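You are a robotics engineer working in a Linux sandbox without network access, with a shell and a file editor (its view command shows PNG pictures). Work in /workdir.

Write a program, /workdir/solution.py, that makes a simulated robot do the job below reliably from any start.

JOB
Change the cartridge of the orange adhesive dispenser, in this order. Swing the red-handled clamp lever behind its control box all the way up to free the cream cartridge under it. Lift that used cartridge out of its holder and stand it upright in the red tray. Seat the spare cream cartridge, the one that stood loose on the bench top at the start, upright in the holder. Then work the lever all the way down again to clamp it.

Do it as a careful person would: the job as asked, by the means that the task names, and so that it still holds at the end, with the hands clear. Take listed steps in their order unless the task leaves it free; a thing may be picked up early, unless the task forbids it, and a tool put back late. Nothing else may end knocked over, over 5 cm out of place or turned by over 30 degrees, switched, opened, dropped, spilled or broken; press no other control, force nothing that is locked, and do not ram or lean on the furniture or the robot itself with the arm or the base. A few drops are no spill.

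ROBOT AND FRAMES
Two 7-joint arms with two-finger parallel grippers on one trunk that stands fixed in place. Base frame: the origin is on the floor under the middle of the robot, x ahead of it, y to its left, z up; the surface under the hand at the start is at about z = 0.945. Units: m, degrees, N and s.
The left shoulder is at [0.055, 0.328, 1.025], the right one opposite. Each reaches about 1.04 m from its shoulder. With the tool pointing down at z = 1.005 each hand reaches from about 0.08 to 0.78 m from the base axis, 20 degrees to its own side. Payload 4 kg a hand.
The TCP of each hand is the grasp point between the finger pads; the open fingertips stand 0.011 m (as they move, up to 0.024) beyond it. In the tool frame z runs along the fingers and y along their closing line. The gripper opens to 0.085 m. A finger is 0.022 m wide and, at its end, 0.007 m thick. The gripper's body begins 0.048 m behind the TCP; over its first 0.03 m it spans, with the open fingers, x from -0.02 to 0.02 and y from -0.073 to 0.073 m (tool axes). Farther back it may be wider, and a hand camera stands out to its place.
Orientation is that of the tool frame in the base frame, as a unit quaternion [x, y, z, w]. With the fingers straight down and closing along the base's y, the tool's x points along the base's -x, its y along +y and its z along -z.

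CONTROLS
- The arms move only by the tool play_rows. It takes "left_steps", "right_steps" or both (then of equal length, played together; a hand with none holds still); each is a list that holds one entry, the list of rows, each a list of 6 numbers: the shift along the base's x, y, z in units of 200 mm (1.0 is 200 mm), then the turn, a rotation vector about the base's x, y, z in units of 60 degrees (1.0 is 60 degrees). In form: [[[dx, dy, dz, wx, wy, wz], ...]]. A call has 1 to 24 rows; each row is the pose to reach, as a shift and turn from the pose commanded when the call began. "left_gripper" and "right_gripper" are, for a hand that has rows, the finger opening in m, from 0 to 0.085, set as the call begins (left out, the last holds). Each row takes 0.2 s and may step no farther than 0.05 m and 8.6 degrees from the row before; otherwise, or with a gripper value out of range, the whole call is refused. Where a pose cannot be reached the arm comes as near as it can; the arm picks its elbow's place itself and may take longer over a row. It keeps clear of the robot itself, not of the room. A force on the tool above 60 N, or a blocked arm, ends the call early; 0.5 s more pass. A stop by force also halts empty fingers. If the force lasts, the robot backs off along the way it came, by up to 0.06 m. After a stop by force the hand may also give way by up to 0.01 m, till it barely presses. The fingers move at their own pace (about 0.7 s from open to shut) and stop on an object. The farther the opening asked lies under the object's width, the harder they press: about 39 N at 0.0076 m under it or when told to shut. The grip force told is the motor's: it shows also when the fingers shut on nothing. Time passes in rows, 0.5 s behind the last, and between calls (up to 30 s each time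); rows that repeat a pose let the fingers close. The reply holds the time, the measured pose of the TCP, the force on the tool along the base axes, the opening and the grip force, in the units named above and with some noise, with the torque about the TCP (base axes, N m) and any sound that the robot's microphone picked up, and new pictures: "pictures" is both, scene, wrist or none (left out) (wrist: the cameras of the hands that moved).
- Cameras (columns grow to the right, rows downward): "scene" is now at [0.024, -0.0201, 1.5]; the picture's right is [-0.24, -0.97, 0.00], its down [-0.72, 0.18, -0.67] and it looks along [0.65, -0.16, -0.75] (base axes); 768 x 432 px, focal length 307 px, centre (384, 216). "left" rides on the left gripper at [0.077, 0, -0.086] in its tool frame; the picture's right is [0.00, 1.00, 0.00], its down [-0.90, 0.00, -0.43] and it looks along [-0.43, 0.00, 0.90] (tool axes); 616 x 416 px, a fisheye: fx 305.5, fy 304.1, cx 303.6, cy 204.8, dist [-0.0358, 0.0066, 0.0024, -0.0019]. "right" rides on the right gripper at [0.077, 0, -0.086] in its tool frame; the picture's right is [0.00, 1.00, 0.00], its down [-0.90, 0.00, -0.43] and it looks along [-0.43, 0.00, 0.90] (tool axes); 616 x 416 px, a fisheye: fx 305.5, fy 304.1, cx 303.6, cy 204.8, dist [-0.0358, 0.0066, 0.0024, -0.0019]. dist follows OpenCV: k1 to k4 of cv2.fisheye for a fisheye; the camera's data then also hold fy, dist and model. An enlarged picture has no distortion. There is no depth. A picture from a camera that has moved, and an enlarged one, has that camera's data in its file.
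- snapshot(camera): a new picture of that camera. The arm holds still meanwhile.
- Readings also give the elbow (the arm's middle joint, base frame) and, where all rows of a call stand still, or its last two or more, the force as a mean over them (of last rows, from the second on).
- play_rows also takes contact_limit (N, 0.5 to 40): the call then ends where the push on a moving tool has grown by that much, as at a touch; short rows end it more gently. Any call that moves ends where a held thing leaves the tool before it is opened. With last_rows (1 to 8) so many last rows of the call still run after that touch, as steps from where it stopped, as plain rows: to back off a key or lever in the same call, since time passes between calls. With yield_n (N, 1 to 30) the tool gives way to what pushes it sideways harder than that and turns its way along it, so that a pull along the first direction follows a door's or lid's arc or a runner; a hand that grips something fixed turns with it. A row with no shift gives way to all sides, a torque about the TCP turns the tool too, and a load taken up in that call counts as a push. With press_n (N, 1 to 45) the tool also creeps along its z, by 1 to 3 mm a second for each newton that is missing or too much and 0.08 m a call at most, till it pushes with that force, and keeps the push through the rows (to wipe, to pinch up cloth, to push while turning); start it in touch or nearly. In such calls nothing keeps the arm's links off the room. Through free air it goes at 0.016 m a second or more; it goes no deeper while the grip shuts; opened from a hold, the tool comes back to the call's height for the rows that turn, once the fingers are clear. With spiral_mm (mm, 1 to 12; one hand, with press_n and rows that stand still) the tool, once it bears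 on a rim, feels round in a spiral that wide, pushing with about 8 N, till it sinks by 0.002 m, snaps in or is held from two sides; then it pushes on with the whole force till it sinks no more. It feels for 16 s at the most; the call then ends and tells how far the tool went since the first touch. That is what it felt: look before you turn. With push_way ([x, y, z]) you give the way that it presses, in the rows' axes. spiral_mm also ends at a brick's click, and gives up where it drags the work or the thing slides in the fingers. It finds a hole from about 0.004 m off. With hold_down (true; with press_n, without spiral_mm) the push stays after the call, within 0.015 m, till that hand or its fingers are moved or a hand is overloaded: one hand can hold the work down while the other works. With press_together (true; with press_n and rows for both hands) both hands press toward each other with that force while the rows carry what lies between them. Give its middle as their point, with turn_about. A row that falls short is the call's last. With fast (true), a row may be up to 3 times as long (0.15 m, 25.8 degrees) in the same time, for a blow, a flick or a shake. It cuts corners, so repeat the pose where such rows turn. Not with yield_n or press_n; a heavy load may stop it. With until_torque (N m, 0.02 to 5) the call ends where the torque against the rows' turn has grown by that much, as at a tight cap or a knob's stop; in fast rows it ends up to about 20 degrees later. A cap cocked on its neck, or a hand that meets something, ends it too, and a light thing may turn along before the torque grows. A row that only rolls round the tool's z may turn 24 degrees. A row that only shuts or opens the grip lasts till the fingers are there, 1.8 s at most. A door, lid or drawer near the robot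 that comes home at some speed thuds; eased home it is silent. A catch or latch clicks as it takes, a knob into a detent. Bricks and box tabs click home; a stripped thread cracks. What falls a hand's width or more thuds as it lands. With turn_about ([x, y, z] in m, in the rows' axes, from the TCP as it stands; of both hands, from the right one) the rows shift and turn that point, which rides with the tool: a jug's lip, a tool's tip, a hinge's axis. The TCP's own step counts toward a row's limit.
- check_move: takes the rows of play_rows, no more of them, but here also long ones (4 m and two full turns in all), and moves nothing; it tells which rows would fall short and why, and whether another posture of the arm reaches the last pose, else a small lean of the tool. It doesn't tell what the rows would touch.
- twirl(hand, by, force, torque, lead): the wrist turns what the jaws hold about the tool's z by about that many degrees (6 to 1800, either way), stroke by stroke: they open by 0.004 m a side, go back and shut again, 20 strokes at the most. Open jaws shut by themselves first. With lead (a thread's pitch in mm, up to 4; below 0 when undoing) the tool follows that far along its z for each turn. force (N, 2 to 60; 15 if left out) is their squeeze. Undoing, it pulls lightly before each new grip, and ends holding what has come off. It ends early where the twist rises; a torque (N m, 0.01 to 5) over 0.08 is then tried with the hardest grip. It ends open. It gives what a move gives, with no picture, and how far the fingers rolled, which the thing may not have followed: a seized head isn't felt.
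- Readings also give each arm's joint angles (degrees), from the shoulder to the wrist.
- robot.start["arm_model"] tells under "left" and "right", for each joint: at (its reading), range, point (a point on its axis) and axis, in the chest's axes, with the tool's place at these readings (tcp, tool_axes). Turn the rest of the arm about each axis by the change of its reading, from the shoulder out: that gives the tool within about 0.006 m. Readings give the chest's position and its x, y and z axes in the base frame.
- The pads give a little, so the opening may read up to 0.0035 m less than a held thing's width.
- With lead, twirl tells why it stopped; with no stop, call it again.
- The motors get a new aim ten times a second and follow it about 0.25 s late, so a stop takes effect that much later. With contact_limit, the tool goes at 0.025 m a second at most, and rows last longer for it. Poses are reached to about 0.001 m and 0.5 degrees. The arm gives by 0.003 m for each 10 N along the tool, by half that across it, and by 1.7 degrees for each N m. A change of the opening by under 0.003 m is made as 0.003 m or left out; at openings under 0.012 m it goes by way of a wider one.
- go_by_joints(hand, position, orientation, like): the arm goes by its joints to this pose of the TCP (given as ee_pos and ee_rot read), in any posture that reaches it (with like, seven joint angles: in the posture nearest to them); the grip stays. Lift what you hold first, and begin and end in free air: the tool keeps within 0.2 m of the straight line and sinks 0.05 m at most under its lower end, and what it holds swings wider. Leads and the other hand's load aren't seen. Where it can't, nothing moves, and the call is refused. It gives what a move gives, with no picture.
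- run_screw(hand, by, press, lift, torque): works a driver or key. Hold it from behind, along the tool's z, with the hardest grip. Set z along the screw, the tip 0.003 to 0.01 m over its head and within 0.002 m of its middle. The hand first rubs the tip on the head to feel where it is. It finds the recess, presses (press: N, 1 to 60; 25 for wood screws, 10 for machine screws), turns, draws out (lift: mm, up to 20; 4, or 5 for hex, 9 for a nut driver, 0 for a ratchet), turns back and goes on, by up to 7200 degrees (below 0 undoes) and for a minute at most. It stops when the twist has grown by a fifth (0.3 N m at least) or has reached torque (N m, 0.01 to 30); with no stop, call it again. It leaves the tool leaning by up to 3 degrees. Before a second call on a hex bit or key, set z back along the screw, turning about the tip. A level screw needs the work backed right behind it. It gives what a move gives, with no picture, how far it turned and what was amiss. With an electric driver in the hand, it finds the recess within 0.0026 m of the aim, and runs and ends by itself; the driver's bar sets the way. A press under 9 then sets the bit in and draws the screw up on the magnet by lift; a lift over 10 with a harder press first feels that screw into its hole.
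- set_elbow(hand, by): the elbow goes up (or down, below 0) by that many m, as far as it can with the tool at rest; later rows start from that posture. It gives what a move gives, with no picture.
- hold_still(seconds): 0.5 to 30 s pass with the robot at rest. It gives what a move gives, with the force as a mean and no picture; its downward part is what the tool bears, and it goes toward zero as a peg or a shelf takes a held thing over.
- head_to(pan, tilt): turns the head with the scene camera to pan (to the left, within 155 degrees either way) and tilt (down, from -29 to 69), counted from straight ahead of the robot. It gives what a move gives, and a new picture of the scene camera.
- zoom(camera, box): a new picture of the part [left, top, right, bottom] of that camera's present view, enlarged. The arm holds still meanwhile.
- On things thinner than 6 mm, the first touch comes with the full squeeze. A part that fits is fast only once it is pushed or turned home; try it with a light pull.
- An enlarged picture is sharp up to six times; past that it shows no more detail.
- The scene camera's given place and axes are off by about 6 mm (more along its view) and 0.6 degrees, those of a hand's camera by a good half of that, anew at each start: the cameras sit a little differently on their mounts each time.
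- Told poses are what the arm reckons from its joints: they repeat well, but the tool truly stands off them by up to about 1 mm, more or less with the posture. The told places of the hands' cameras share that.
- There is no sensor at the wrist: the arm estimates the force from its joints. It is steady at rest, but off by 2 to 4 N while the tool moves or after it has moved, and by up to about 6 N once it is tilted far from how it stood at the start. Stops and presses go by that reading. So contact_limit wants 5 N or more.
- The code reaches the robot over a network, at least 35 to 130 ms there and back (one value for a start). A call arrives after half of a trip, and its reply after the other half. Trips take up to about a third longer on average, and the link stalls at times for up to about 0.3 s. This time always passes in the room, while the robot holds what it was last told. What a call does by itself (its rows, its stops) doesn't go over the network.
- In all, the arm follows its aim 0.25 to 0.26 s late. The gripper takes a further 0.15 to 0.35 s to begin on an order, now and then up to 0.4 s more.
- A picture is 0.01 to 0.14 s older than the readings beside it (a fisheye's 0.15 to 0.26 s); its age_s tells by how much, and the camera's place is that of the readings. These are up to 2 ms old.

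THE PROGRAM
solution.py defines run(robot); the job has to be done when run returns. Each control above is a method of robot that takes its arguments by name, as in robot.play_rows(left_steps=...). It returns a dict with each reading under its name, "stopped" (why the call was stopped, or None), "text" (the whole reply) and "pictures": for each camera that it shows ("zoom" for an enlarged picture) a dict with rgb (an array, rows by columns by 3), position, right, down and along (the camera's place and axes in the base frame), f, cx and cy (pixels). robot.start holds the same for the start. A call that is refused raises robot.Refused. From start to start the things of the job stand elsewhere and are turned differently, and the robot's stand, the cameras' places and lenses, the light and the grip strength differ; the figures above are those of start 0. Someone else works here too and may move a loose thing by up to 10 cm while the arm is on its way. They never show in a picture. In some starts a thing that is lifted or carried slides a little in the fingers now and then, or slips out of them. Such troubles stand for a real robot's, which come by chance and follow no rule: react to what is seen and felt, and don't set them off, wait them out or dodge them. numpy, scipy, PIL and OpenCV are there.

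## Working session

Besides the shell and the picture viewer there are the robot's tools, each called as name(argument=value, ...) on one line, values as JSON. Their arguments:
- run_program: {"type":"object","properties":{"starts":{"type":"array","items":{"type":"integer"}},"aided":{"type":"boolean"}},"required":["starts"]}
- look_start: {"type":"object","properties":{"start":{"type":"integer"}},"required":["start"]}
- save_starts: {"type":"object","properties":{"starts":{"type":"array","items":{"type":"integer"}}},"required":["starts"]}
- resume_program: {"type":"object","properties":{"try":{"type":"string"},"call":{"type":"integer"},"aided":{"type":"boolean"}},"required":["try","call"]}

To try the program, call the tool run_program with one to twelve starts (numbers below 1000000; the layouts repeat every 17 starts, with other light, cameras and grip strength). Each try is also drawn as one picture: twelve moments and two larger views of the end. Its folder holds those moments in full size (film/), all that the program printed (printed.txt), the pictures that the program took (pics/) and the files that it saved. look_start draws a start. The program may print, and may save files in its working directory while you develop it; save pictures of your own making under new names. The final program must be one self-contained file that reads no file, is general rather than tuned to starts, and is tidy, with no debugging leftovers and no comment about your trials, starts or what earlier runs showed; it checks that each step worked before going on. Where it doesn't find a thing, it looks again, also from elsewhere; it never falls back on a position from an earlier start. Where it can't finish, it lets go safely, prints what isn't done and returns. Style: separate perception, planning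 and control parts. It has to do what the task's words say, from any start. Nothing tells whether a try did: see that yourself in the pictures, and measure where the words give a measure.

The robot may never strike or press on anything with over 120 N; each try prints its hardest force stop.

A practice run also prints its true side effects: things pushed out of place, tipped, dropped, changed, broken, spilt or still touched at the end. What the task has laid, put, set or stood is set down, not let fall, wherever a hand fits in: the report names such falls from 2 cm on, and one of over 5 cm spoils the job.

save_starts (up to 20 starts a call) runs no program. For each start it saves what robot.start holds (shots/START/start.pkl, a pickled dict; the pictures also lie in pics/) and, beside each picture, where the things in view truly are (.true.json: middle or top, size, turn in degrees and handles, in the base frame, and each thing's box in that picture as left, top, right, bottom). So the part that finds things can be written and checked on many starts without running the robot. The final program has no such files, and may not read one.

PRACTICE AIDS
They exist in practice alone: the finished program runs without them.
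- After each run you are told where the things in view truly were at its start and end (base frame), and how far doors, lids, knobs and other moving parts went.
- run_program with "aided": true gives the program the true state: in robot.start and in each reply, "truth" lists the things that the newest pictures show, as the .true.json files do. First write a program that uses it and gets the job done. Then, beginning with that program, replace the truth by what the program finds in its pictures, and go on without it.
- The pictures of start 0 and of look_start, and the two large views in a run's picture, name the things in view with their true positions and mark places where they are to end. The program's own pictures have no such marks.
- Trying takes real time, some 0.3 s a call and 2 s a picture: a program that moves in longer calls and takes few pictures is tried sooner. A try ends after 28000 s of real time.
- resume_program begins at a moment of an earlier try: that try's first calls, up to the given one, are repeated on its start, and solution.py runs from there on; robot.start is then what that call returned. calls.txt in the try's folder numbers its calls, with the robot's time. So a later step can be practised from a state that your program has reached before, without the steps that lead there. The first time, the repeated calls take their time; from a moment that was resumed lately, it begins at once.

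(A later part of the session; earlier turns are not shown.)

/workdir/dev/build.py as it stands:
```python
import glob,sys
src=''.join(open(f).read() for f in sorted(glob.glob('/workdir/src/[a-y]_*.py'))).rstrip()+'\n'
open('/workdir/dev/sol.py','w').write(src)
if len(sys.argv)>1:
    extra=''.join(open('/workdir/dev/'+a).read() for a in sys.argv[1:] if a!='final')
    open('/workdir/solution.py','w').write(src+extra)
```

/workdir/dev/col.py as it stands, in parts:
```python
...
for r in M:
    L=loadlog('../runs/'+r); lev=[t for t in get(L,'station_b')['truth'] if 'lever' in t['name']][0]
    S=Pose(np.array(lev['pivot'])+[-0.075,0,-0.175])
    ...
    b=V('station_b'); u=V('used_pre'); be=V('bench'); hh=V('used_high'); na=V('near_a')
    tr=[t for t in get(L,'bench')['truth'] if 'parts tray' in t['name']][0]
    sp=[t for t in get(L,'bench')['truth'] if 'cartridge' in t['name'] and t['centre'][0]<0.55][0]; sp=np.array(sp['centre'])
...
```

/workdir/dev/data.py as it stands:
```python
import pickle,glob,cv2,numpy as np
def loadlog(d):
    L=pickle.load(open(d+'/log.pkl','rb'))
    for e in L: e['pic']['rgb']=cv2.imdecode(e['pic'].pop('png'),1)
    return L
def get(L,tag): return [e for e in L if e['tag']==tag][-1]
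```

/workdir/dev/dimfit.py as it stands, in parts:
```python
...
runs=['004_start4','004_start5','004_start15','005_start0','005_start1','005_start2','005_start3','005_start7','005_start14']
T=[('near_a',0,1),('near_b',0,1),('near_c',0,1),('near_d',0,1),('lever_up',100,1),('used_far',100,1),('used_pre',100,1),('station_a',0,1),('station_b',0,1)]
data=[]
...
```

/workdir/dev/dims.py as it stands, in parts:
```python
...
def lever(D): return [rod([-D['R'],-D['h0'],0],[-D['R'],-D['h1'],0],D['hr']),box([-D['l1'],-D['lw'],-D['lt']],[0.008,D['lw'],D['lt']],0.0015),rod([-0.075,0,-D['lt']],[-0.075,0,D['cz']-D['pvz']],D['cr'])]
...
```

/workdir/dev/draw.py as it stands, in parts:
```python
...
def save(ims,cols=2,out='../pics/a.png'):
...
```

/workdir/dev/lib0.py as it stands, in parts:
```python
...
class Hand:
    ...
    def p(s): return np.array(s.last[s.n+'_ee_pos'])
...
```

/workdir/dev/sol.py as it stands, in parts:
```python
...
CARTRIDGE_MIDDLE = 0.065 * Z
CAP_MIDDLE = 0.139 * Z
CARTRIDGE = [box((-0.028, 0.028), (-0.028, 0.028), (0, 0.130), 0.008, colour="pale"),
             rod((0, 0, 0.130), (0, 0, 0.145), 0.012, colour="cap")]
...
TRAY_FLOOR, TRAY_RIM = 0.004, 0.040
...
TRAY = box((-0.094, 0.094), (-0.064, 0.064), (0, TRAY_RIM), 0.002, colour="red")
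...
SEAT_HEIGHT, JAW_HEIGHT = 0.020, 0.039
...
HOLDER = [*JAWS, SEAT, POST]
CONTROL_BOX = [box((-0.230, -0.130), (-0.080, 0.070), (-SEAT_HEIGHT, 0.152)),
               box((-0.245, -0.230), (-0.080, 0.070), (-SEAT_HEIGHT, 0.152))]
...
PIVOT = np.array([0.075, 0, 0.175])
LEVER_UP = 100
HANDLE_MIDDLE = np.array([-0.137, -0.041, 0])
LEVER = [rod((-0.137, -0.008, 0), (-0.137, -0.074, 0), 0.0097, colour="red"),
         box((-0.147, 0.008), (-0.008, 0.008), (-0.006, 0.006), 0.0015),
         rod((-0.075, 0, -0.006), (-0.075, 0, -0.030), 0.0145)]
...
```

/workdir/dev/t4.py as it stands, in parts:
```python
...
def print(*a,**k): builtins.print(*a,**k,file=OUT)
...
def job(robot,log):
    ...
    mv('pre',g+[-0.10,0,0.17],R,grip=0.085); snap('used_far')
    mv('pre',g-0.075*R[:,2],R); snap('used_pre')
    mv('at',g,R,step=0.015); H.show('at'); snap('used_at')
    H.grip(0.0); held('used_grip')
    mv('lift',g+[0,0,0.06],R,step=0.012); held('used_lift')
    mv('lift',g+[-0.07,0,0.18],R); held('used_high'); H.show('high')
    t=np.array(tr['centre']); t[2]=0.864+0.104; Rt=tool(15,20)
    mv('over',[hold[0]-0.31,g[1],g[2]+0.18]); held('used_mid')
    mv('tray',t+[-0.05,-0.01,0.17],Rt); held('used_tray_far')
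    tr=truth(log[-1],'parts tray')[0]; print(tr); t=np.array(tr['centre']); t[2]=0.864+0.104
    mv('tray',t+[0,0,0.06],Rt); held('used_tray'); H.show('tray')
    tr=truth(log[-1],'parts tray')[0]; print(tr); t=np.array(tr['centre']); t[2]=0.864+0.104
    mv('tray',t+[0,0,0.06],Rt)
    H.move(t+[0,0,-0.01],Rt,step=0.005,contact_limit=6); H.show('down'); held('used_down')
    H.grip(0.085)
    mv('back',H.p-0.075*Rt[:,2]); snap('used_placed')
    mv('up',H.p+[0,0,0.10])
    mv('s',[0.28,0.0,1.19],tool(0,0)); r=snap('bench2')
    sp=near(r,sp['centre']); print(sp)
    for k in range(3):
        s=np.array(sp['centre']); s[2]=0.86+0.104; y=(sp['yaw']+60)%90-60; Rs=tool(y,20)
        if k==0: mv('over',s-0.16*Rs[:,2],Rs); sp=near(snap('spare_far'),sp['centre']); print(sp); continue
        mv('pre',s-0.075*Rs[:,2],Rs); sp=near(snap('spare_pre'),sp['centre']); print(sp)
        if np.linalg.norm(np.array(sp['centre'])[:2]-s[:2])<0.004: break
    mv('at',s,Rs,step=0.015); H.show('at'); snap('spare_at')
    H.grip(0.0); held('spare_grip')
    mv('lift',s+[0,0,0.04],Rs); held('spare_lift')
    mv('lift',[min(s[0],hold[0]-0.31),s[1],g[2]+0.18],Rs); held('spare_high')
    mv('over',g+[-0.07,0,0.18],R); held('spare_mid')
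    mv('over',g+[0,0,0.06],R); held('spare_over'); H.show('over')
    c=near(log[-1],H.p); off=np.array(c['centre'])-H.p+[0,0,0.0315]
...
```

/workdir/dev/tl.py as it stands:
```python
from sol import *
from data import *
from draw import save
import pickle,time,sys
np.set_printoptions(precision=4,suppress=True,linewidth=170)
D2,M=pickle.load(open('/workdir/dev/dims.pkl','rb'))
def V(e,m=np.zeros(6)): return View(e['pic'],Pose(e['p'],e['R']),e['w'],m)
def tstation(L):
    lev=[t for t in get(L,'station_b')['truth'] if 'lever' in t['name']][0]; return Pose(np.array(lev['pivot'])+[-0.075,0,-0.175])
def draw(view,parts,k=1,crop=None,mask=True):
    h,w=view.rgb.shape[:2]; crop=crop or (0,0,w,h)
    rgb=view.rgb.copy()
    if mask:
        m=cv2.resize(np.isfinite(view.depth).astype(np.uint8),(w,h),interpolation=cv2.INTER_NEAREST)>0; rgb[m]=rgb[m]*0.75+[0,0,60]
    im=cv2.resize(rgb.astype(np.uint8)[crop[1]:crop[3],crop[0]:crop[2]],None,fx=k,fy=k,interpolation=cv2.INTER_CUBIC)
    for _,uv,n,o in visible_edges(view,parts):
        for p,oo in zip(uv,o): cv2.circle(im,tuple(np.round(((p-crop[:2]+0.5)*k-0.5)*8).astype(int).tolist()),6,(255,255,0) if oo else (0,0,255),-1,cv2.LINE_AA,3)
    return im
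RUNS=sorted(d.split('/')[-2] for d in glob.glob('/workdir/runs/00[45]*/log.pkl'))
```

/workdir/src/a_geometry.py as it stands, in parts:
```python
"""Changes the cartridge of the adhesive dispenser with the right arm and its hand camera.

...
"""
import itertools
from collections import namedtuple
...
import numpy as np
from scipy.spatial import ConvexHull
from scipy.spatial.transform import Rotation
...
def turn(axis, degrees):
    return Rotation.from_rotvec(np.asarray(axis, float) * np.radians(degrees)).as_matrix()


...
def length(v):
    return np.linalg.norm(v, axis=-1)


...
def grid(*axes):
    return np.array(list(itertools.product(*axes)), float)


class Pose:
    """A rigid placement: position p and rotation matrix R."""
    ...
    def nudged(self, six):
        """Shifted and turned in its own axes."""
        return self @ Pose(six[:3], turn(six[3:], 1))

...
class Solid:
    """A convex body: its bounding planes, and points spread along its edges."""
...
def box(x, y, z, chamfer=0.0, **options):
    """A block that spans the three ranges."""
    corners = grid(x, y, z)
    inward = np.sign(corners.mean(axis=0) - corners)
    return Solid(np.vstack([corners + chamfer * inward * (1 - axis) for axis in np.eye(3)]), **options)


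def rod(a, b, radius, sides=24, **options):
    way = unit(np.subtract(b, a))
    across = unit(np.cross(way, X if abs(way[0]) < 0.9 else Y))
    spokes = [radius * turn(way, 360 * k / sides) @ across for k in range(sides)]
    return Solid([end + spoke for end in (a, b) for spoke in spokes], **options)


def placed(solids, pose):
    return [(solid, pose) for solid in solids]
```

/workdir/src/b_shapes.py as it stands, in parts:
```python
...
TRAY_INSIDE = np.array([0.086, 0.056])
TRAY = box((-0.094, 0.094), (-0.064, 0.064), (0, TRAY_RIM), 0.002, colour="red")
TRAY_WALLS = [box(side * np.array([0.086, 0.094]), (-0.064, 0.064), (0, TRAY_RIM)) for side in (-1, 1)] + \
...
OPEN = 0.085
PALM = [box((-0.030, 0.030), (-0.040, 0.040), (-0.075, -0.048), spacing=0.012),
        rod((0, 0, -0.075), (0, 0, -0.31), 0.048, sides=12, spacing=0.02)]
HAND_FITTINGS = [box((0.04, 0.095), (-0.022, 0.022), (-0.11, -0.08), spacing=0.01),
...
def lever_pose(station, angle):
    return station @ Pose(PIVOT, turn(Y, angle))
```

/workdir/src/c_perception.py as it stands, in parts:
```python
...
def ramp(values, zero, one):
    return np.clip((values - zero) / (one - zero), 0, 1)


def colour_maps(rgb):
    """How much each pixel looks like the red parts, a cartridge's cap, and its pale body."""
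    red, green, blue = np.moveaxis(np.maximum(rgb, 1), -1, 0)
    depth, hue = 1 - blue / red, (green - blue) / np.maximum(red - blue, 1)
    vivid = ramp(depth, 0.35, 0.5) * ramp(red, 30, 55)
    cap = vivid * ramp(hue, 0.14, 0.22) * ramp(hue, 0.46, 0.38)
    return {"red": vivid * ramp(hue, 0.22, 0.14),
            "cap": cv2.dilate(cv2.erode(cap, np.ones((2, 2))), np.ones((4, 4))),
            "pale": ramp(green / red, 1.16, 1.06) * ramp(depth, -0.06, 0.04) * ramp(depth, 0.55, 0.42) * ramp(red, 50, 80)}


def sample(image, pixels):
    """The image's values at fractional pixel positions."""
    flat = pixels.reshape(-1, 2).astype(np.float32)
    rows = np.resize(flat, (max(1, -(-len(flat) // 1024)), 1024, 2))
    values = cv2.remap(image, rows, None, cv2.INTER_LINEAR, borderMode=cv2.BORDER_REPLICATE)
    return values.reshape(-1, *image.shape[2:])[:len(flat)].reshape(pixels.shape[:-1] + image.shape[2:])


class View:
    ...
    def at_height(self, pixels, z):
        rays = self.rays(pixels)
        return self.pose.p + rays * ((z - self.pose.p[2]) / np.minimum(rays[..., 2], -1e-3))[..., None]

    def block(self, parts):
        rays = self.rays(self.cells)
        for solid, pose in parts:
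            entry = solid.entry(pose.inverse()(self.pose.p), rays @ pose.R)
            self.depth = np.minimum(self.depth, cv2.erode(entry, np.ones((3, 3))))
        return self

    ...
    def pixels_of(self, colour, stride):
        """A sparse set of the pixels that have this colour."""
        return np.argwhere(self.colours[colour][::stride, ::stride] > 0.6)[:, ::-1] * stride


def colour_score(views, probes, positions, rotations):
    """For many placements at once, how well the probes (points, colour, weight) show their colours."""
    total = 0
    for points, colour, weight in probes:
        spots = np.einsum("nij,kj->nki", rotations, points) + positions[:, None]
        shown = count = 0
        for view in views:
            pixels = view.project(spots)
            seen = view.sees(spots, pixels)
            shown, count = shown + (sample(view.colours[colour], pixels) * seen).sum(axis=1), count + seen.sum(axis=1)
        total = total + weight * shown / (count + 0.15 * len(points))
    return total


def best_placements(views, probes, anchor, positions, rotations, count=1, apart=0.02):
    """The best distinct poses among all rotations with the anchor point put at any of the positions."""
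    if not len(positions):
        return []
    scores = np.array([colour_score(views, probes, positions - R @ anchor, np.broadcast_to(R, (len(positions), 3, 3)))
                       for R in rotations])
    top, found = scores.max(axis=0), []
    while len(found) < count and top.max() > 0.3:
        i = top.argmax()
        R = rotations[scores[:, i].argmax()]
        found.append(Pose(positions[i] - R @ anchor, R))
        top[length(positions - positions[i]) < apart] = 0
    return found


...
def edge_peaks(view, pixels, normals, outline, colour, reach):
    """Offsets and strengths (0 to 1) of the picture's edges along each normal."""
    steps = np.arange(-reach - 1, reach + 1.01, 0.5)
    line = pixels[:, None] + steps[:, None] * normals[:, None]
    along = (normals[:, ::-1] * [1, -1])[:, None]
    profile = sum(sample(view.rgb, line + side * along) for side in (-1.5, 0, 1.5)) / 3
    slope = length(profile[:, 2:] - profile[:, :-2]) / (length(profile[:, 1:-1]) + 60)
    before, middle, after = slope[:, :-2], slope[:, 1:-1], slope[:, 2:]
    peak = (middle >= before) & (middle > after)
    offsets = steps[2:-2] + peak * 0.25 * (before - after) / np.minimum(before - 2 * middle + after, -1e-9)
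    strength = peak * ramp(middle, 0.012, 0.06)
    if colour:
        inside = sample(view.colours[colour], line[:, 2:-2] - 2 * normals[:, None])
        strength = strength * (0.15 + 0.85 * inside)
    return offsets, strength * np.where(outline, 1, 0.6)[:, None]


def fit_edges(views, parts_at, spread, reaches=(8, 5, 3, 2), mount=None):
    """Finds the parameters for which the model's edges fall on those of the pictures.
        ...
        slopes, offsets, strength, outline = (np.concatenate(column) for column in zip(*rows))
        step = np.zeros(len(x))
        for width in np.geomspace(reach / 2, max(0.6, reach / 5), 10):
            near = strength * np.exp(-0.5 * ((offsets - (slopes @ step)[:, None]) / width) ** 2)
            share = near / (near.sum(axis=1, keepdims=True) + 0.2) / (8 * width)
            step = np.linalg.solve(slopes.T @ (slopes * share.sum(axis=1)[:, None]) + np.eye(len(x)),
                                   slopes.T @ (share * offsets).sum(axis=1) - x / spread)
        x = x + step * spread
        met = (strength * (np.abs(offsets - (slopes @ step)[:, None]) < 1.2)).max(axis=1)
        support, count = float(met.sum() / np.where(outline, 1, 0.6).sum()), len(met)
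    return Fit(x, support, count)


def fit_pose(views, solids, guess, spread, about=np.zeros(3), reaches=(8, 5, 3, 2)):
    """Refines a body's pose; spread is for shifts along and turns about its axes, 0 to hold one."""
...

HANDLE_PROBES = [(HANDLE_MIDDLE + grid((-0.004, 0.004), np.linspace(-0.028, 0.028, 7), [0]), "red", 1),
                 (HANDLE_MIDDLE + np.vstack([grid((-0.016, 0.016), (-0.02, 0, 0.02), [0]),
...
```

```bash
cd /workdir/src; python - <<'E'
s=open('c_perception.py').read()
a=s.index('HANDLE_PROBES = ')
s=s[:a]+'''def spots_of(views, colour, heights, stride):
    """Points at these heights that have the colour in the first view that shows them, and in the others."""
    spots = np.vstack([view.at_height(view.pixels_of(colour, stride), z) for view in views for z in heights])
    spots = np.unique(np.round(spots / 0.005), axis=0) * 0.005
    return spots[colour_score(views, [(np.zeros((1, 3)), colour, 1)], spots, np.eye(3)) > 0.6]


STATION_PROBES = [(PIVOT + HANDLE_MIDDLE + grid((-0.007, 0, 0.007), np.linspace(-0.03, 0.03, 7), [0]), "red", 1),
                  (PIVOT + HANDLE_MIDDLE + np.vstack([grid((-0.016, 0.016), (-0.02, 0, 0.02), [0]),
                                                      grid((-0.004, 0, 0.004), (-0.04, 0.04), [0])]), "red", -1),
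                  (grid([-0.028], (-0.02, 0, 0.02), (0.1, 0.11, 0.12)), "pale", 0.5)]


def fit_station(views, guess, mount):
    """The pose of the clamped, loaded dispenser and the camera's mounting error, fitted together."""
    def pose_at(x):
        return guess.nudged([*x[:3], 0, 0, x[3]])

    def parts_at(x):
        return placed(HOLDER + CARTRIDGE, pose_at(x)) + placed(LEVER, lever_pose(pose_at(x), 0))

    fit = fit_edges(views, parts_at, [0.015, 0.015, 0.015, 4], (12, 8, 5, 3, 3, 2), mount)
    return fit._replace(value=(pose_at(fit.value), fit.value[4:]))


def find_station(views):
    """The dispenser's pose, starting from the red handle of its lever; None if it is not in the views."""
    spots = spots_of(views, "red", np.arange(0.95, 1.17, 0.008), 4)
    yaws = [turn(Z, yaw) for yaw in range(-40, 41, 8)]
    for guess in best_placements(views, STATION_PROBES, PIVOT + HANDLE_MIDDLE, spots, yaws, count=5):
        fit = fit_station([copy.copy(view).block(placed(CONTROL_BOX, guess)) for view in views], guess, np.zeros(6))
        if fit.support > 0.55 and fit.points > 200:
            return fit.value[0]
    return None


def lever_angle(view, station):
    """The lever's angle, or None if its handle cannot be made out."""
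    angles = np.arange(-6, LEVER_UP + 7)
    handle = HANDLE_MIDDLE + grid((-0.005, 0.005), np.linspace(-0.025, 0.025, 5), (-0.005, 0.005))
    levers = [lever_pose(station, angle) for angle in angles]
    rough = angles[np.argmax([colour_score([view], [(handle, "red", 1)], lever.p[None], lever.R)[0] for lever in levers])]
    fit = fit_edges([view], lambda x: placed(LEVER, lever_pose(station, rough + x[0])), [5], (12, 6, 3, 2))
    return rough + fit.value[0] if fit.support > 0.4 and fit.points > 20 else None


def rectangle(half_x, half_y, z):
    return np.vstack([grid(np.linspace(-half_x, half_x, 9), (-half_y, half_y), [z]),
                      grid((-half_x, half_x), np.linspace(-half_y, half_y, 7), [z])])


TRAY_PROBES = [(rectangle(0.088, 0.058, TRAY_RIM), "red", 1),
               (rectangle(0.108, 0.078, TRAY_RIM), "red", -0.7)]


def find_tray(views, bench):
    """The tray's pose on the bench, or None."""
    red = np.vstack([view.at_height(view.pixels_of("red", 6), bench + TRAY_RIM / 2) for view in views])
    cells = np.unique(np.round(red[length(red[:, :2]) < 1.0] / 0.012), axis=0)
    middles = np.unique((cells[:, None] + grid((-4, 0, 4), (-4, 0, 4), [0])).reshape(-1, 3), axis=0) * 0.012
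    middles[:, 2] = bench
    yaws = [turn(Z, yaw) for yaw in range(-90, 90, 10)]
    for guess in best_placements(views, TRAY_PROBES, np.zeros(3), middles, yaws, count=3):
        fit = fit_pose(views, [TRAY], guess, [0.015, 0.015, 0, 0, 0, 8], reaches=(12, 8, 4, 3))
        if fit.support > 0.45 and fit.points > 40:
            return fit.value
    return None


CARTRIDGE_PROBES = [(grid((-0.018, 0.018), (-0.018, 0.018), (0.012, 0.04, 0.09, 0.12)), "pale", 0.7),
                    (grid((-0.006, 0.006), (-0.006, 0.006), [CAP_MIDDLE[2]]), "cap", 0.3)]
ON_ITS_FOOT = [0.01, 0.01, 0, 0, 0, 15]
ANY_WAY = [0.01, 0.01, 0.01, 10, 10, 15]


def fit_cartridge(views, guess, spread, rolls=(0,)):
    """The best fit from the guess turned about its axis, or None if no cartridge is there."""
    fits = [fit_pose(views, CARTRIDGE, guess @ Pose(R=turn(Z, roll)), spread, CARTRIDGE_MIDDLE, (12, 8, 5, 3, 2))
            for roll in rolls]
    fit = max(fits, key=lambda fit: fit.support)
    coloured = colour_score(views, CARTRIDGE_PROBES[:1], fit.value.p[None], fit.value.R)[0] > 0.4
    return fit if fit.support > 0.5 and fit.points > 60 and coloured else None


def find_cartridges(views, bench, standing):
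    """The poses of the cartridges in the views: those that stand at the bench's level, or all of them."""
    if standing:
        heights, axes = [bench + CAP_MIDDLE[2]], [np.eye(3)]
    else:
        heights = bench + np.arange(0.02, 0.34, 0.008)
        axes = [turn(Z, heading) @ turn(Y, tilt) for tilt in range(0, 121, 15)
                for heading in np.linspace(0, 360, 1 + round(23 * np.sin(np.radians(tilt))), endpoint=False)]
    spots = spots_of(views, "cap", heights, 3)
    found = []
    for guess in best_placements(views, CARTRIDGE_PROBES, CAP_MIDDLE, spots, axes, count=8, apart=0.025):
        guess = Pose([*guess.p[:2], bench]) if standing else guess
        if all(length(guess(CARTRIDGE_MIDDLE) - other(CARTRIDGE_MIDDLE)) > 0.04 for other in found):
            fit = fit_cartridge(views, guess, ON_ITS_FOOT if standing else ANY_WAY, rolls=(0, 30, 60))
            found += [fit.value] if fit else []
    return found


'''
s=s.replace('''def colour_score(views, probes, positions, rotations):
    """For many placements at once, how well the probes (points, colour, weight) show their colours."""''','''def colour_score(views, probes, positions, R):
    """For a body turned by R at each position, how well its probes (points, colour, weight) show their colours."""''')
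s=s.replace('np.einsum("nij,kj->nki", rotations, points) + positions[:, None]','points @ R.T + positions[:, None]')
s=s.replace('''colour_score(views, probes, positions - R @ anchor, np.broadcast_to(R, (len(positions), 3, 3)))
                       for R in rotations])''','''colour_score(views, probes, positions - R @ anchor, R) for R in rotations])''')
open('c_perception.py','w').write(s)
s=open('a_geometry.py').read().replace('import itertools','import copy\nimport itertools'); open('a_geometry.py','w').write(s)
E
cd ../dev; python build.py; cat > ts.py <<'E'
from tl import *
MM={}
for r in RUNS:
    L=loadlog('../runs/'+r); S=tstation(L); t=time.time()
    vs=[V(get(L,t)) for t in('station_a','station_b')]
    s=find_station(vs); m=np.zeros(6)
    for v in vs: v.block(placed(CONTROL_BOX,s))
    o='%s far %s %.1f'%(r[4:],((s.p-S.p)*1e3).round(1),s.yaw)
    for tag in('near_a','near_c','near_d'):
        vs.append(V(get(L,tag),m).block(placed(CONTROL_BOX,s))); f=fit_station(vs,s,m); s,m=f.value
    o+=' | %s %.1f %.2f'%(((s.p-S.p)*1e3).round(1),s.yaw,f.support)
    print(o,(m*[1e3,1e3,1e3,1,1,1]).round(1),'%.1fs'%(time.time()-t),[ (lambda a: None if a is None else round(float(a),1))(lever_angle(V(e,m),s)) for e in L if e['tag'] in('near_d','lever_up','lever_up2','lever_down')]); MM[r]=(s,m)
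pickle.dump(MM,open('cal.pkl','wb'))
E
python ts.py; cat > tt.py <<'E'
from tl import *
MM=pickle.load(open('cal.pkl','rb')); ims=[]
def tcart(c): return np.array(c['centre'])
for r in RUNS:
    L=loadlog('../runs/'+r); s,m=MM[r]; bench=s.p[2]-SEAT_HEIGHT; o=r[4:]
    for tags in(['station_a','station_b','bench'],['bench'],['used_tray_far'],['used_tray'],['used_placed'],['bench2'],['spare_far'],['spare_pre']):
        if not any(e['tag']==tags[0] for e in L): continue
        es=[get(L,t) for t in tags]; vs=[V(e,m).block(placed(CONTROL_BOX,s)) for e in es]; t=time.time()
        tr=[x for x in es[-1]['truth'] if 'parts tray' in x['name']]; o+='\n   '+tags[-1]
        if 'spare' not in tags[0]:
            v2=vs
            if 'used_tray' in tags[0]: v2=[copy.copy(vs[0]).block(placed(CARTRIDGE,Pose(es[0]['p']-[0,0,.107],turn(Z,15))))]
            T=find_tray(v2,bench); o+=' tray '+('None' if T is None else '%s %.1f'%(((T.p[:2]-tr[0]['centre'][:2])*1e3).round(1),(T.yaw-tr[0]['yaw']+45)%90-45))
        if 'used_tray' not in tags[0]:
            C=find_cartridges(vs,bench,True); tc=[x for x in es[-1]['truth'] if 'cartridge' in x['name']]
            for c in C:
                b=min(tc,key=lambda x:length(tcart(x)[:2]-c.p[:2])); o+=' cart %s %.1f'%(((c.p[:2]-tcart(b)[:2])*1e3).round(1),(c.yaw-b['yaw']+45)%90-45)
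        o+=' %.1fs'%(time.time()-t)
    print(o.replace('\n   ',' | '))
E
python tt.py
```

```text
start15 far [ 6.  -4.3 -2.8] -0.2 | [ 2.3 -1.2 -1.3] -0.1 0.77 [ 2.8 -0.2 -3.   0.2 -0.   0.2] 2.4s [-0.0, 100.3, 100.4, -0.2]
start4 far [-1.5 -0.1 -0.9] 0.3 | [3.  0.  0.9] -0.1 0.75 [ 2.2  2.7  3.6  0.  -0.7  0.3] 2.6s [0.1, 97.3, 97.4, 0.0]
start5 far [ 0.2 -2.   1.7] -0.4 | [-0.1  0.  -1.1] -0.1 0.76 [-0.5 -0.5  2.4  0.2  0.2 -0.1] 2.4s [-0.1, 100.3, 100.5, -0.1]
start0 far [ 1.2 -3.7 -3.4] -0.0 | [ 0.8 -0.5 -2. ] -0.2 0.75 [ 3.5  1.5 -1.4  0.1  0.1 -0.2] 1.6s [-0.0, 100.2, 100.0, -0.3]
start1 far [ 1.  -3.2  1.9] -0.0 | [ 0.9 -0.4 -1.7] -0.1 0.73 [ 2.4 -3.1  2.2 -0.1  0.2  0.1] 2.9s [-0.0, 100.5, 100.5, 0.0]
start14 far [ 3.  -2.4  2.1] -0.2 | [ 0.7 -0.2 -1.7] -0.0 0.68 [ 0.7 -2.3  1.6  0.2  0.1 -0.1] 1.8s [-0.1, 100.3, 100.3, -0.2]
start2 far [-2.5  1.9  1.5] -0.2 | [ 0.2  0.1 -0.4] -0.1 0.72 [-3.3  1.6  3.2 -0.   0.3 -0.1] 2.2s [-0.1, 100.0, 99.9, -0.2]
start3 far [ 3.7 -4.2  4.7] -0.0 | [ 1.7 -1.4 -1.5] -0.2 0.75 [ 3.8 -5.2  2.   0.3 -0.1 -0. ] 1.8s [-0.0, 100.1, 100.0, 0.1]
start6 far [2.1 0.8 0.1] 0.0 | [ 1.5 -0.1 -2.5] -0.1 0.77 [ 0.  -2.1  0.9  0.1 -0.2 -0.4] 2.5s [-0.0, 100.2]
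start7 far [ 5.3 -5.1 -0.7] -0.2 | [ 0.7 -0.3 -1.7] -0.1 0.76 [ 2.9 -3.5 -2.7  0.2  0.2  0. ] 1.9s [-0.0, 100.1, 100.2, -0.0]
start8 far [ 3.5 -0.3  2.6] 0.0 | [ 0.6  0.1 -1.7] 0.0 0.76 [ 0.4 -5.1  1.  -0.  -0.  -0. ] 2.8s [0.0, 100.3]
start15 | bench tray [ 7.6 -3. ] 0.1 cart [ 2.8 -0.9] 0.0 1.0s | bench tray [5.3 3.5] 0.1 0.2s | used_tray_far tray [6.4 4.2] 0.2 0.1s | used_tray tray [-11.8  -0.5] 0.1 0.1s | used_placed tray [6.4 4.1] 0.1 cart [2.2 0.5] -0.5 0.4s | bench2 tray [5.4 3.4] 0.4 cart [ 1.2 -0.4] 0.1 cart [ 3.5 -0.2] 0.2 0.3s | spare_far cart [ 2.  -1.1] 0.1 cart [3.9 2.9] 0.8 0.1s | spare_pre cart [ 2.1 -0.4] 0.3 cart [3.6 7.3] 1.5 0.1s
start4 | bench tray [-0.5  2.5] -0.3 cart [2.  2.4] -0.8 0.6s | bench tray [4.2 4.2] -0.1 cart [2.  2.4] -0.8 0.2s | used_tray_far tray [ 5.9 -0.7] -0.2 0.1s | used_tray tray [5.6 6.3] -0.2 0.1s | used_placed tray [5.8 6.7] -0.2 0.2s | bench2 tray [2.7 4.8] 0.3 cart [3.  2.5] 0.9 cart [1.9 2.8] -0.8 0.2s | spare_far cart [1.  1.4] -0.8 0.3s | spare_pre cart [1.  1.9] -0.3 0.2s
start5 | bench tray [-4.4 -0.2] 0.3 cart [0.3 0.1] -0.2 0.7s | bench tray [ 3.8 -0.8] 0.1 cart [-0.2  0.2] -0.1 0.3s | used_tray_far tray [0.7 4.4] -0.2 0.1s | used_tray tray [-3.2  0.6] 1.2 0.1s | used_placed tray [5.9 0.9] -0.2 0.4s | bench2 tray [ 3.8 -0.1] 0.3 cart [1.7 3.6] 0.9 cart [-0.3  0.3] -0.5 0.3s | spare_far cart [-0.1  0.1] -0.2 cart [3.2 5.8] 1.1 0.1s | spare_pre cart [-0.2 -0. ] -0.2 0.1s
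start0 | bench tray [3.9 4.4] 0.8 cart [ 1.  -0.1] 0.4 0.7s | bench tray [-3.2  2.5] 0.4 cart [ 0.1 -0.1] -0.4 0.2s | used_tray_far tray [1.6 3.3] 0.3 0.1s | used_tray tray [4.6 4.1] 0.3 0.1s | used_placed tray [4.7 4. ] 0.4 cart [1.  0.4] 0.9 cart [0.  0.8] 0.2 0.3s | bench2 tray [ 4.5 -2.8] 0.2 cart [ 0.2 -0.1] -0.2 cart [1.2 1.6] 20.7 0.2s | spare_far cart [-0.3 -0.2] -0.1 0.3s | spare_pre cart [ 0.  -0.5] -0.1 0.3s
start1 | bench tray [-2.8 -0.8] 0.3 cart [0.7 0.5] -0.5 0.6s | bench tray [-0.1 -0.2] 2.5 cart [0.7 0.5] -0.5 0.2s | used_tray_far tray [ 4.9 -4.5] -0.3 0.1s | used_tray tray [ 2.  -3.3] 1.1 0.1s | used_placed tray [ 4.5 -4.2] -0.1 0.3s | bench2 tray [-3.2  0.1] -0.2 cart [1.7 3.9] 1.2 cart [0.2 0. ] -0.6 0.3s | spare_far cart [ 0.4 -1. ] -0.5 0.1s | spare_pre cart [ 0.2 -0.5] -0.5 0.0s
start14 | bench tray [-1.7 -4.7] 0.1 cart [ 1.1 -0.3] -0.7 0.6s | bench tray [ 4.6 -3.4] -0.1 cart [ 0.1 -0.1] -1.0 0.2s | used_tray_far tray [ 3.5 -2.9] 0.2 0.1s | used_tray tray [5.5 4.2] -0.1 0.1s | used_placed tray [ 3.9 -2.7] -0.1 cart [0.8 0.6] 1.5 cart [0.2 0.9] -0.3 0.3s | bench2 tray [ 3.7 -3.7] -0.4 cart [-0.2 -0.1] -0.7 cart [ 1.1 -0.4] -2.0 0.2s | spare_far cart [ 0.3 -0.5] -0.3 0.1s | spare_pre cart [-0.3 -0.5] -0.1 0.0s
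start2 | bench tray [2.2 4.4] 0.2 cart [0.6 0. ] -0.6 0.6s | bench tray [ 4.8 -1.5] 0.1 cart [0.3 0.2] -0.8 0.2s | used_tray_far tray [ 4.3 -1.9] 0.3 0.1s | used_tray tray [ 46.3 -14.4] 0.3 0.2s | used_placed tray [ 6.1 -1.1] 0.3 0.3s | bench2 tray [ 3.5 -2.1] 0.9 cart [1.7 1.8] 0.7 0.2s | spare_far cart [-0.2  0.4] -0.1 0.0s | spare_pre cart [-0.3  0.3] -0.2 0.0s
start3 | bench tray [1.5 4.7] -0.1 cart [ 1.7 -0.8] 0.1 0.7s | bench tray [ 1.7 -5.3] -0.4 cart [ 0.6 -0.2] -0.1 0.2s | used_tray_far tray [3.4 5.5] 0.2 0.1s | used_tray tray [1.5 3.3] -0.6 0.1s | used_placed tray [7.9 0.5] 0.1 cart [1.3 0.2] 0.0 0.4s | bench2 tray [ 6.1 -0.7] -0.6 cart [0.9 0. ] 0.1 cart [2.2 0.4] 0.0 0.2s | spare_far cart [ 1.4 -0.9] 0.2 cart [4.  3.4] -0.5 0.1s | spare_pre cart [ 1.  -0.7] 0.1 0.1s
start6 | bench tray [-3.5  0. ] -0.0 cart [0.4 0.4] -0.5 0.6s | bench tray [ 1.5 -4.5] -0.2 cart [0.4 0.4] -0.5 0.2s | used_tray_far tray [7.8 1.3] -0.2 0.1s | used_tray tray [0.3 3.6] -1.0 0.1s | used_placed tray [2.2 5.6] -0.1 0.3s | bench2 tray [ 3.6 -1.4] -0.3 cart [0.4 0.4] -0.5 cart [1.9 2.5] 0.9 0.3s | spare_far cart [ 0.7 -0.7] -0.6 0.4s | spare_pre cart [ 0.8 -0.5] -0.5 0.3s
start7 | bench tray [ 3.3 -3.9] 0.0 cart [1. 0.] -0.4 0.9s | bench tray [ 3.3 -3.9] -0.0 cart [-0.2  0.5] -0.6 0.2s | used_tray_far tray [ 2.8 -2.7] 0.5 0.1s | used_tray tray [-3.1 -1.4] 0.3 0.1s | used_placed tray [ 2.2 -2.9] 0.4 cart [0.1 0.8] -0.3 0.3s | bench2 tray [4.6 1.4] -0.3 cart [-0.1  0.4] -0.3 cart [1.4 1.2] -18.9 0.3s | spare_far cart [0.4 0. ] -0.3 0.1s | spare_pre cart [ 0.3 -0.2] -0.2 0.0s
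start8 | bench tray [-0.7 -2.7] 0.5 cart [-0.   0.5] -0.9 0.7s | bench tray [0.2 0.8] 3.0 cart [-0.   0.5] -0.9 0.2s
```

```bash
cd /workdir/dev; cat > tv.py <<'E'
from tl import *
MM=pickle.load(open('cal.pkl','rb')); ims=[]
for r,tag in[('005_start0','bench'),('005_start0','bench2'),('005_start2','bench2'),('005_start2','used_placed'),('005_start2','used_tray'),('005_start1','used_placed')]:
    L=loadlog('../runs/'+r); s,m=MM[r]; e=get(L,tag); v=V(e,m).block(placed(CONTROL_BOX,s))
    tr=[x for x in e['truth'] if 'parts tray' in x['name']][0]
    parts=placed([TRAY],Pose([*tr['centre'][:2],.86],turn(Z,tr['yaw'])))
    print(tr)
    for c in [x for x in e['truth'] if 'cartridge' in x['name']]: parts+=placed([copy.copy(k) for k in CARTRIDGE],Pose(np.array(c['centre'])-[0,0,.0725],turn(Z,c['yaw'])))
    ims.append(draw(v,parts,1.5,(100,0,520,416)))
save(ims,3)
E
python tv.py
```

```text
{'name': 'parts tray', 'centre': [0.264, 0.093, 0.88], 'size': [0.128, 0.188, 0.04], 'yaw': -167.0, 'tilt': 0, 'foot_top_z': [0.86, 0.9]}
{'name': 'parts tray', 'centre': [0.264, 0.093, 0.88], 'size': [0.128, 0.188, 0.04], 'yaw': -167.0, 'tilt': 0, 'foot_top_z': [0.86, 0.9]}
{'name': 'parts tray', 'centre': [0.319, 0.179, 0.88], 'size': [0.128, 0.188, 0.04], 'yaw': -154.0, 'tilt': 0, 'foot_top_z': [0.86, 0.9]}
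{'name': 'parts tray', 'centre': [0.319, 0.179, 0.88], 'size': [0.128, 0.188, 0.04], 'yaw': -154.0, 'tilt': 0, 'foot_top_z': [0.86, 0.9]}
{'name': 'parts tray', 'centre': [0.319, 0.179, 0.88], 'size': [0.128, 0.188, 0.04], 'yaw': -154.0, 'tilt': 0, 'foot_top_z': [0.86, 0.9]}
{'name': 'parts tray', 'centre': [0.376, 0.28, 0.88], 'size': [0.128, 0.188, 0.04], 'yaw': 160.0, 'tilt': 0, 'foot_top_z': [0.86, 0.9]}
```

View /workdir/pics/a.png

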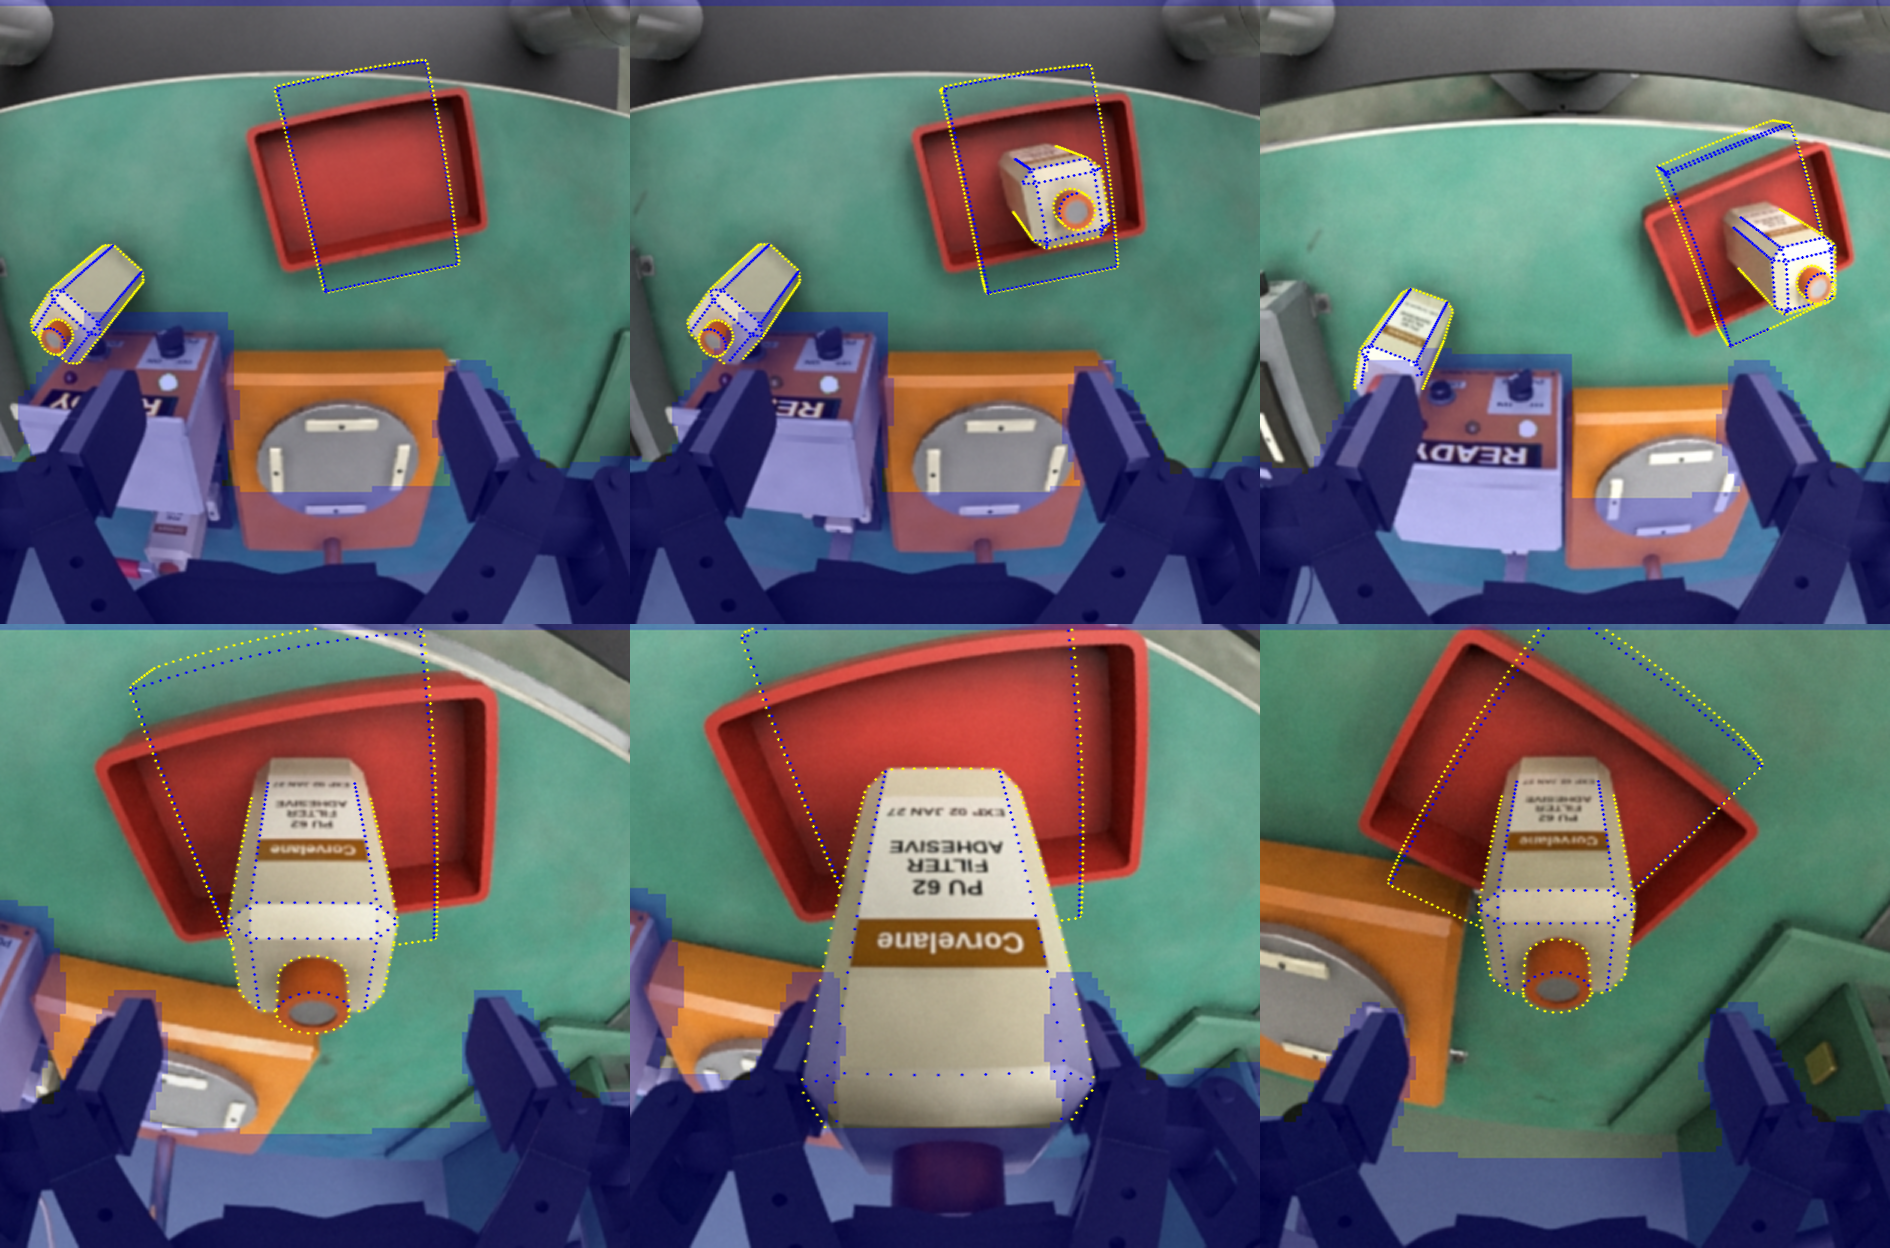

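```bash
cd /workdir/src; python - <<'E'
s=open('b_shapes.py').read()
s=s.replace('''PALM = [box((-0.030, 0.030), (-0.040, 0.040), (-0.075, -0.048), spacing=0.012),
        rod((0, 0, -0.075), (0, 0, -0.31), 0.048, sides=12, spacing=0.02)]''','''PALM = [box((-0.020, 0.020), (-0.040, 0.040), (-0.078, -0.048), spacing=0.012),
        rod((0, 0, -0.078), (0, 0, -0.31), 0.046, sides=12, spacing=0.02)]''')
s=s.replace('''TRAY = box((-0.094, 0.094), (-0.064, 0.064), (0, TRAY_RIM), 0.002, colour="red")''','''TRAY = Solid(np.vstack([grid((-0.090, 0.090), (-0.060, 0.060), [0]),
                        grid((-0.094, 0.094), (-0.064, 0.064), (TRAY_RIM - 0.005, TRAY_RIM))]), colour="red")''')
open('b_shapes.py','w').write(s)
s=open('c_perception.py').read()
s=s.replace('''    cap = vivid * ramp(hue, 0.14, 0.22) * ramp(hue, 0.46, 0.38)
''','''    cap = (vivid * ramp(hue, 0.14, 0.22) * ramp(hue, 0.46, 0.38) > 0.5).astype(np.uint8)
    cap = cv2.morphologyEx(ndimage.binary_opening(cap, np.ones((2, 2))).astype(np.uint8), cv2.MORPH_CLOSE, np.ones((7, 7)))
''').replace('''cv2.dilate(cv2.erode(cap, np.ones((2, 2))), np.ones((4, 4))),''','''cv2.blur(ndimage.binary_fill_holes(cap).astype(np.float32), (3, 3)),''')
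s=s.replace('''        inside = sample(view.colours[colour], line[:, 2:-2] - 2 * normals[:, None])
        strength = strength * (0.15 + 0.85 * inside)
''','''        inside, outside = (sample(view.colours[colour], line[:, 2:-2] + side * normals[:, None]) for side in (-2, 2))
        strength = strength * (0.15 + 0.85 * inside) * (1 - 0.6 * outside * outline[:, None])
''')
s=s.replace('''        met = (strength * (np.abs(offsets - (slopes @ step)[:, None]) < 1.2)).max(axis=1)
        support, count = float(met.sum() / np.where(outline, 1, 0.6).sum()), len(met)''','''        met = (ramp(strength, 0.1, 0.4) * (np.abs(offsets - (slopes @ step)[:, None]) < 1.2)).max(axis=1)
        support, count = float(np.average(met, weights=np.where(outline, 1, 0.6))), len(met)''')
s=s.replace('''CARTRIDGE_PROBES = [(grid((-0.018, 0.018), (-0.018, 0.018), (0.012, 0.04, 0.09, 0.12)), "pale", 0.7),
                    (grid((-0.006, 0.006), (-0.006, 0.006), [CAP_MIDDLE[2]]), "cap", 0.3)]''','''def rings(radius, heights):
    return np.array([turn(Z, angle) @ [radius, 0, z] for angle in range(0, 360, 60) for z in heights])


CARTRIDGE_PROBES = [(rings(0.024, (0.008, 0.05, 0.095, 0.12)), "pale", 0.7), (rings(0.009, [CAP_MIDDLE[2]]), "cap", 0.3)]''')
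open('c_perception.py','w').write(s)
s=open('a_geometry.py').read().replace('from scipy.spatial import ConvexHull','from scipy import ndimage\nfrom scipy.spatial import ConvexHull'); open('a_geometry.py','w').write(s)
E
cd ../dev; python build.py; python ts.py | cut -c1-110; cat > tt.py <<'E'
from tl import *
MM=pickle.load(open('cal.pkl','rb')); ims=[]
def tcart(c): return np.array(c['centre'])
R={}
for r in RUNS:
    L=loadlog('../runs/'+r); s,m=MM[r]; bench=s.p[2]-SEAT_HEIGHT
    for tags in(['station_a','station_b','bench'],['used_tray_far'],['used_tray'],['used_placed'],['bench2'],['spare_far'],['spare_pre']):
        if not any(e['tag']==tags[0] for e in L): continue
        es=[get(L,t) for t in tags]; vs=[V(e,m).block(placed(CONTROL_BOX,s)) for e in es]; t=time.time(); k=tags[-1]
        tr=[x for x in es[-1]['truth'] if 'parts tray' in x['name']]
        if 'spare' not in k:
            v2=vs
            if 'used_tray' in k: v2=[copy.copy(vs[0]).block(placed(CARTRIDGE,Pose(es[0]['p']-[0,0,.107],turn(Z,15))))]
            T=find_tray(v2,bench); R.setdefault(k+' tray',[]).append('None' if T is None else '%.0f/%.0f'%(length(T.p[:2]-tr[0]['centre'][:2])*1e3,(T.yaw-tr[0]['yaw']+45)%90-45))
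            if T is not None: [v.block(placed(TRAY_WALLS,T)) for v in vs]
        if 'used_tray' not in k:
            C=find_cartridges(vs,bench,True); tc=[x for x in es[-1]['truth'] if 'cartridge' in x['name']]; o=[]
            for c in C:
                b=min(tc,key=lambda x:length(tcart(x)[:2]-c.p[:2])); o.append('%.0f/%.0f'%(length(c.p[:2]-tcart(b)[:2])*1e3,(c.yaw-b['yaw']+45)%90-45))
            R.setdefault(k+' cart',[]).append('+'.join(o) or 'None')
for k,v in R.items(): print(k,' '.join(v))
E
python tt.py
```

```text
start15 far [ 6.  -4.3 -2.9] -0.2 | [ 2.3 -1.2 -1.3] -0.1 0.79 [ 2.8 -0.2 -3.   0.2 -0.   0.2] 2.0s [-0.0, 100
start4 far [-1.6 -0.2 -0.9] 0.3 | [2.9 0.  1. ] -0.1 0.78 [ 2.2  2.7  3.5 -0.  -0.7  0.3] 2.2s [0.1, 97.3, 97.
start5 far [ 0.2 -1.9  1.7] -0.4 | [-0.1  0.  -1. ] -0.1 0.77 [-0.5 -0.5  2.4  0.2  0.2 -0.1] 2.1s [-0.1, 100.
start0 far [ 1.2 -3.6 -3.4] -0.0 | [ 0.8 -0.5 -2. ] -0.2 0.78 [ 3.5  1.5 -1.4  0.1  0.1 -0.2] 1.5s [-0.0, 100.
start1 far [ 1.  -3.2  1.9] -0.0 | [ 0.9 -0.4 -1.7] -0.1 0.76 [ 2.4 -3.1  2.1 -0.1  0.2  0.1] 2.5s [-0.0, 100.
start14 far [ 3.  -2.4  2.1] -0.2 | [ 0.7 -0.2 -1.7] -0.0 0.71 [ 0.7 -2.3  1.6  0.2  0.1 -0.1] 1.6s [-0.1, 100
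start2 far [-2.5  1.9  1.5] -0.2 | [ 0.2  0.1 -0.4] -0.1 0.75 [-3.3  1.6  3.2 -0.   0.3 -0.1] 1.9s [-0.1, 100.
start3 far [ 3.7 -4.3  4.7] -0.0 | [ 1.7 -1.4 -1.5] -0.2 0.77 [ 3.8 -5.2  2.   0.3 -0.1 -0. ] 1.5s [-0.0, 100.
start6 far [2.1 0.8 0.1] 0.0 | [ 1.5 -0.1 -2.5] -0.1 0.78 [ 0.  -2.1  0.9  0.1 -0.2 -0.4] 2.1s [-0.0, 100.2]
start7 far [ 5.3 -5.1 -0.6] -0.2 | [ 0.7 -0.3 -1.7] -0.1 0.78 [ 2.9 -3.5 -2.7  0.2  0.2  0. ] 1.6s [-0.0, 100.
start8 far [ 3.6 -0.2  2.6] 0.0 | [ 0.6  0.1 -1.7] 0.0 0.78 [ 0.4 -5.1  1.  -0.  -0.  -0. ] 2.4s [0.0, 100.3]
bench tray 7/-0 6/-0 4/0 5/1 5/0 4/0 4/0 3/-0 5/-0 4/1 6/-0
bench cart 3/0 3/-1 0/-0 1/0 1/-1 1/0 1/-1 2/0 1/-0 1/-0 0/-1
used_tray_far tray 3/1 4/3 2/-1 2/0 4/-0 2/-0 3/3 4/-0 3/-0 2/-0
used_tray tray None 3/-0 3/-0 3/1 2/-0 42/0 43/1 1/-1 2/-0 2/-2
used_placed tray 2/0 None 2/-0 3/0 3/0 None None 4/-0 3/-0 2/-0
used_placed cart 2/-0+3/1 None None 1/0 None 1/-0+1/1 None 1/0 None 1/-0
bench2 tray 7/-0 2/-0 1/3 4/0 4/-0 2/1 4/-0 4/-0 5/-0 3/-0
bench2 cart 4/0+1/0 4/1+3/-1 0/-0+4/1 0/-0+2/-0 0/-1+4/1 0/-1+1/-2 2/1 1/0+2/0 1/-1+3/1 0/-1+2/1
spare_far cart 2/0+5/1 2/-1 0/-0+7/1 0/-0 1/-0 1/-0 0/-0 2/0+5/-0 1/-1 0/-0
spare_pre cart 2/0+8/1 2/-0 0/-0 1/-0 0/-0 1/-0 0/-0 1/0 1/-0 0/-0
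```

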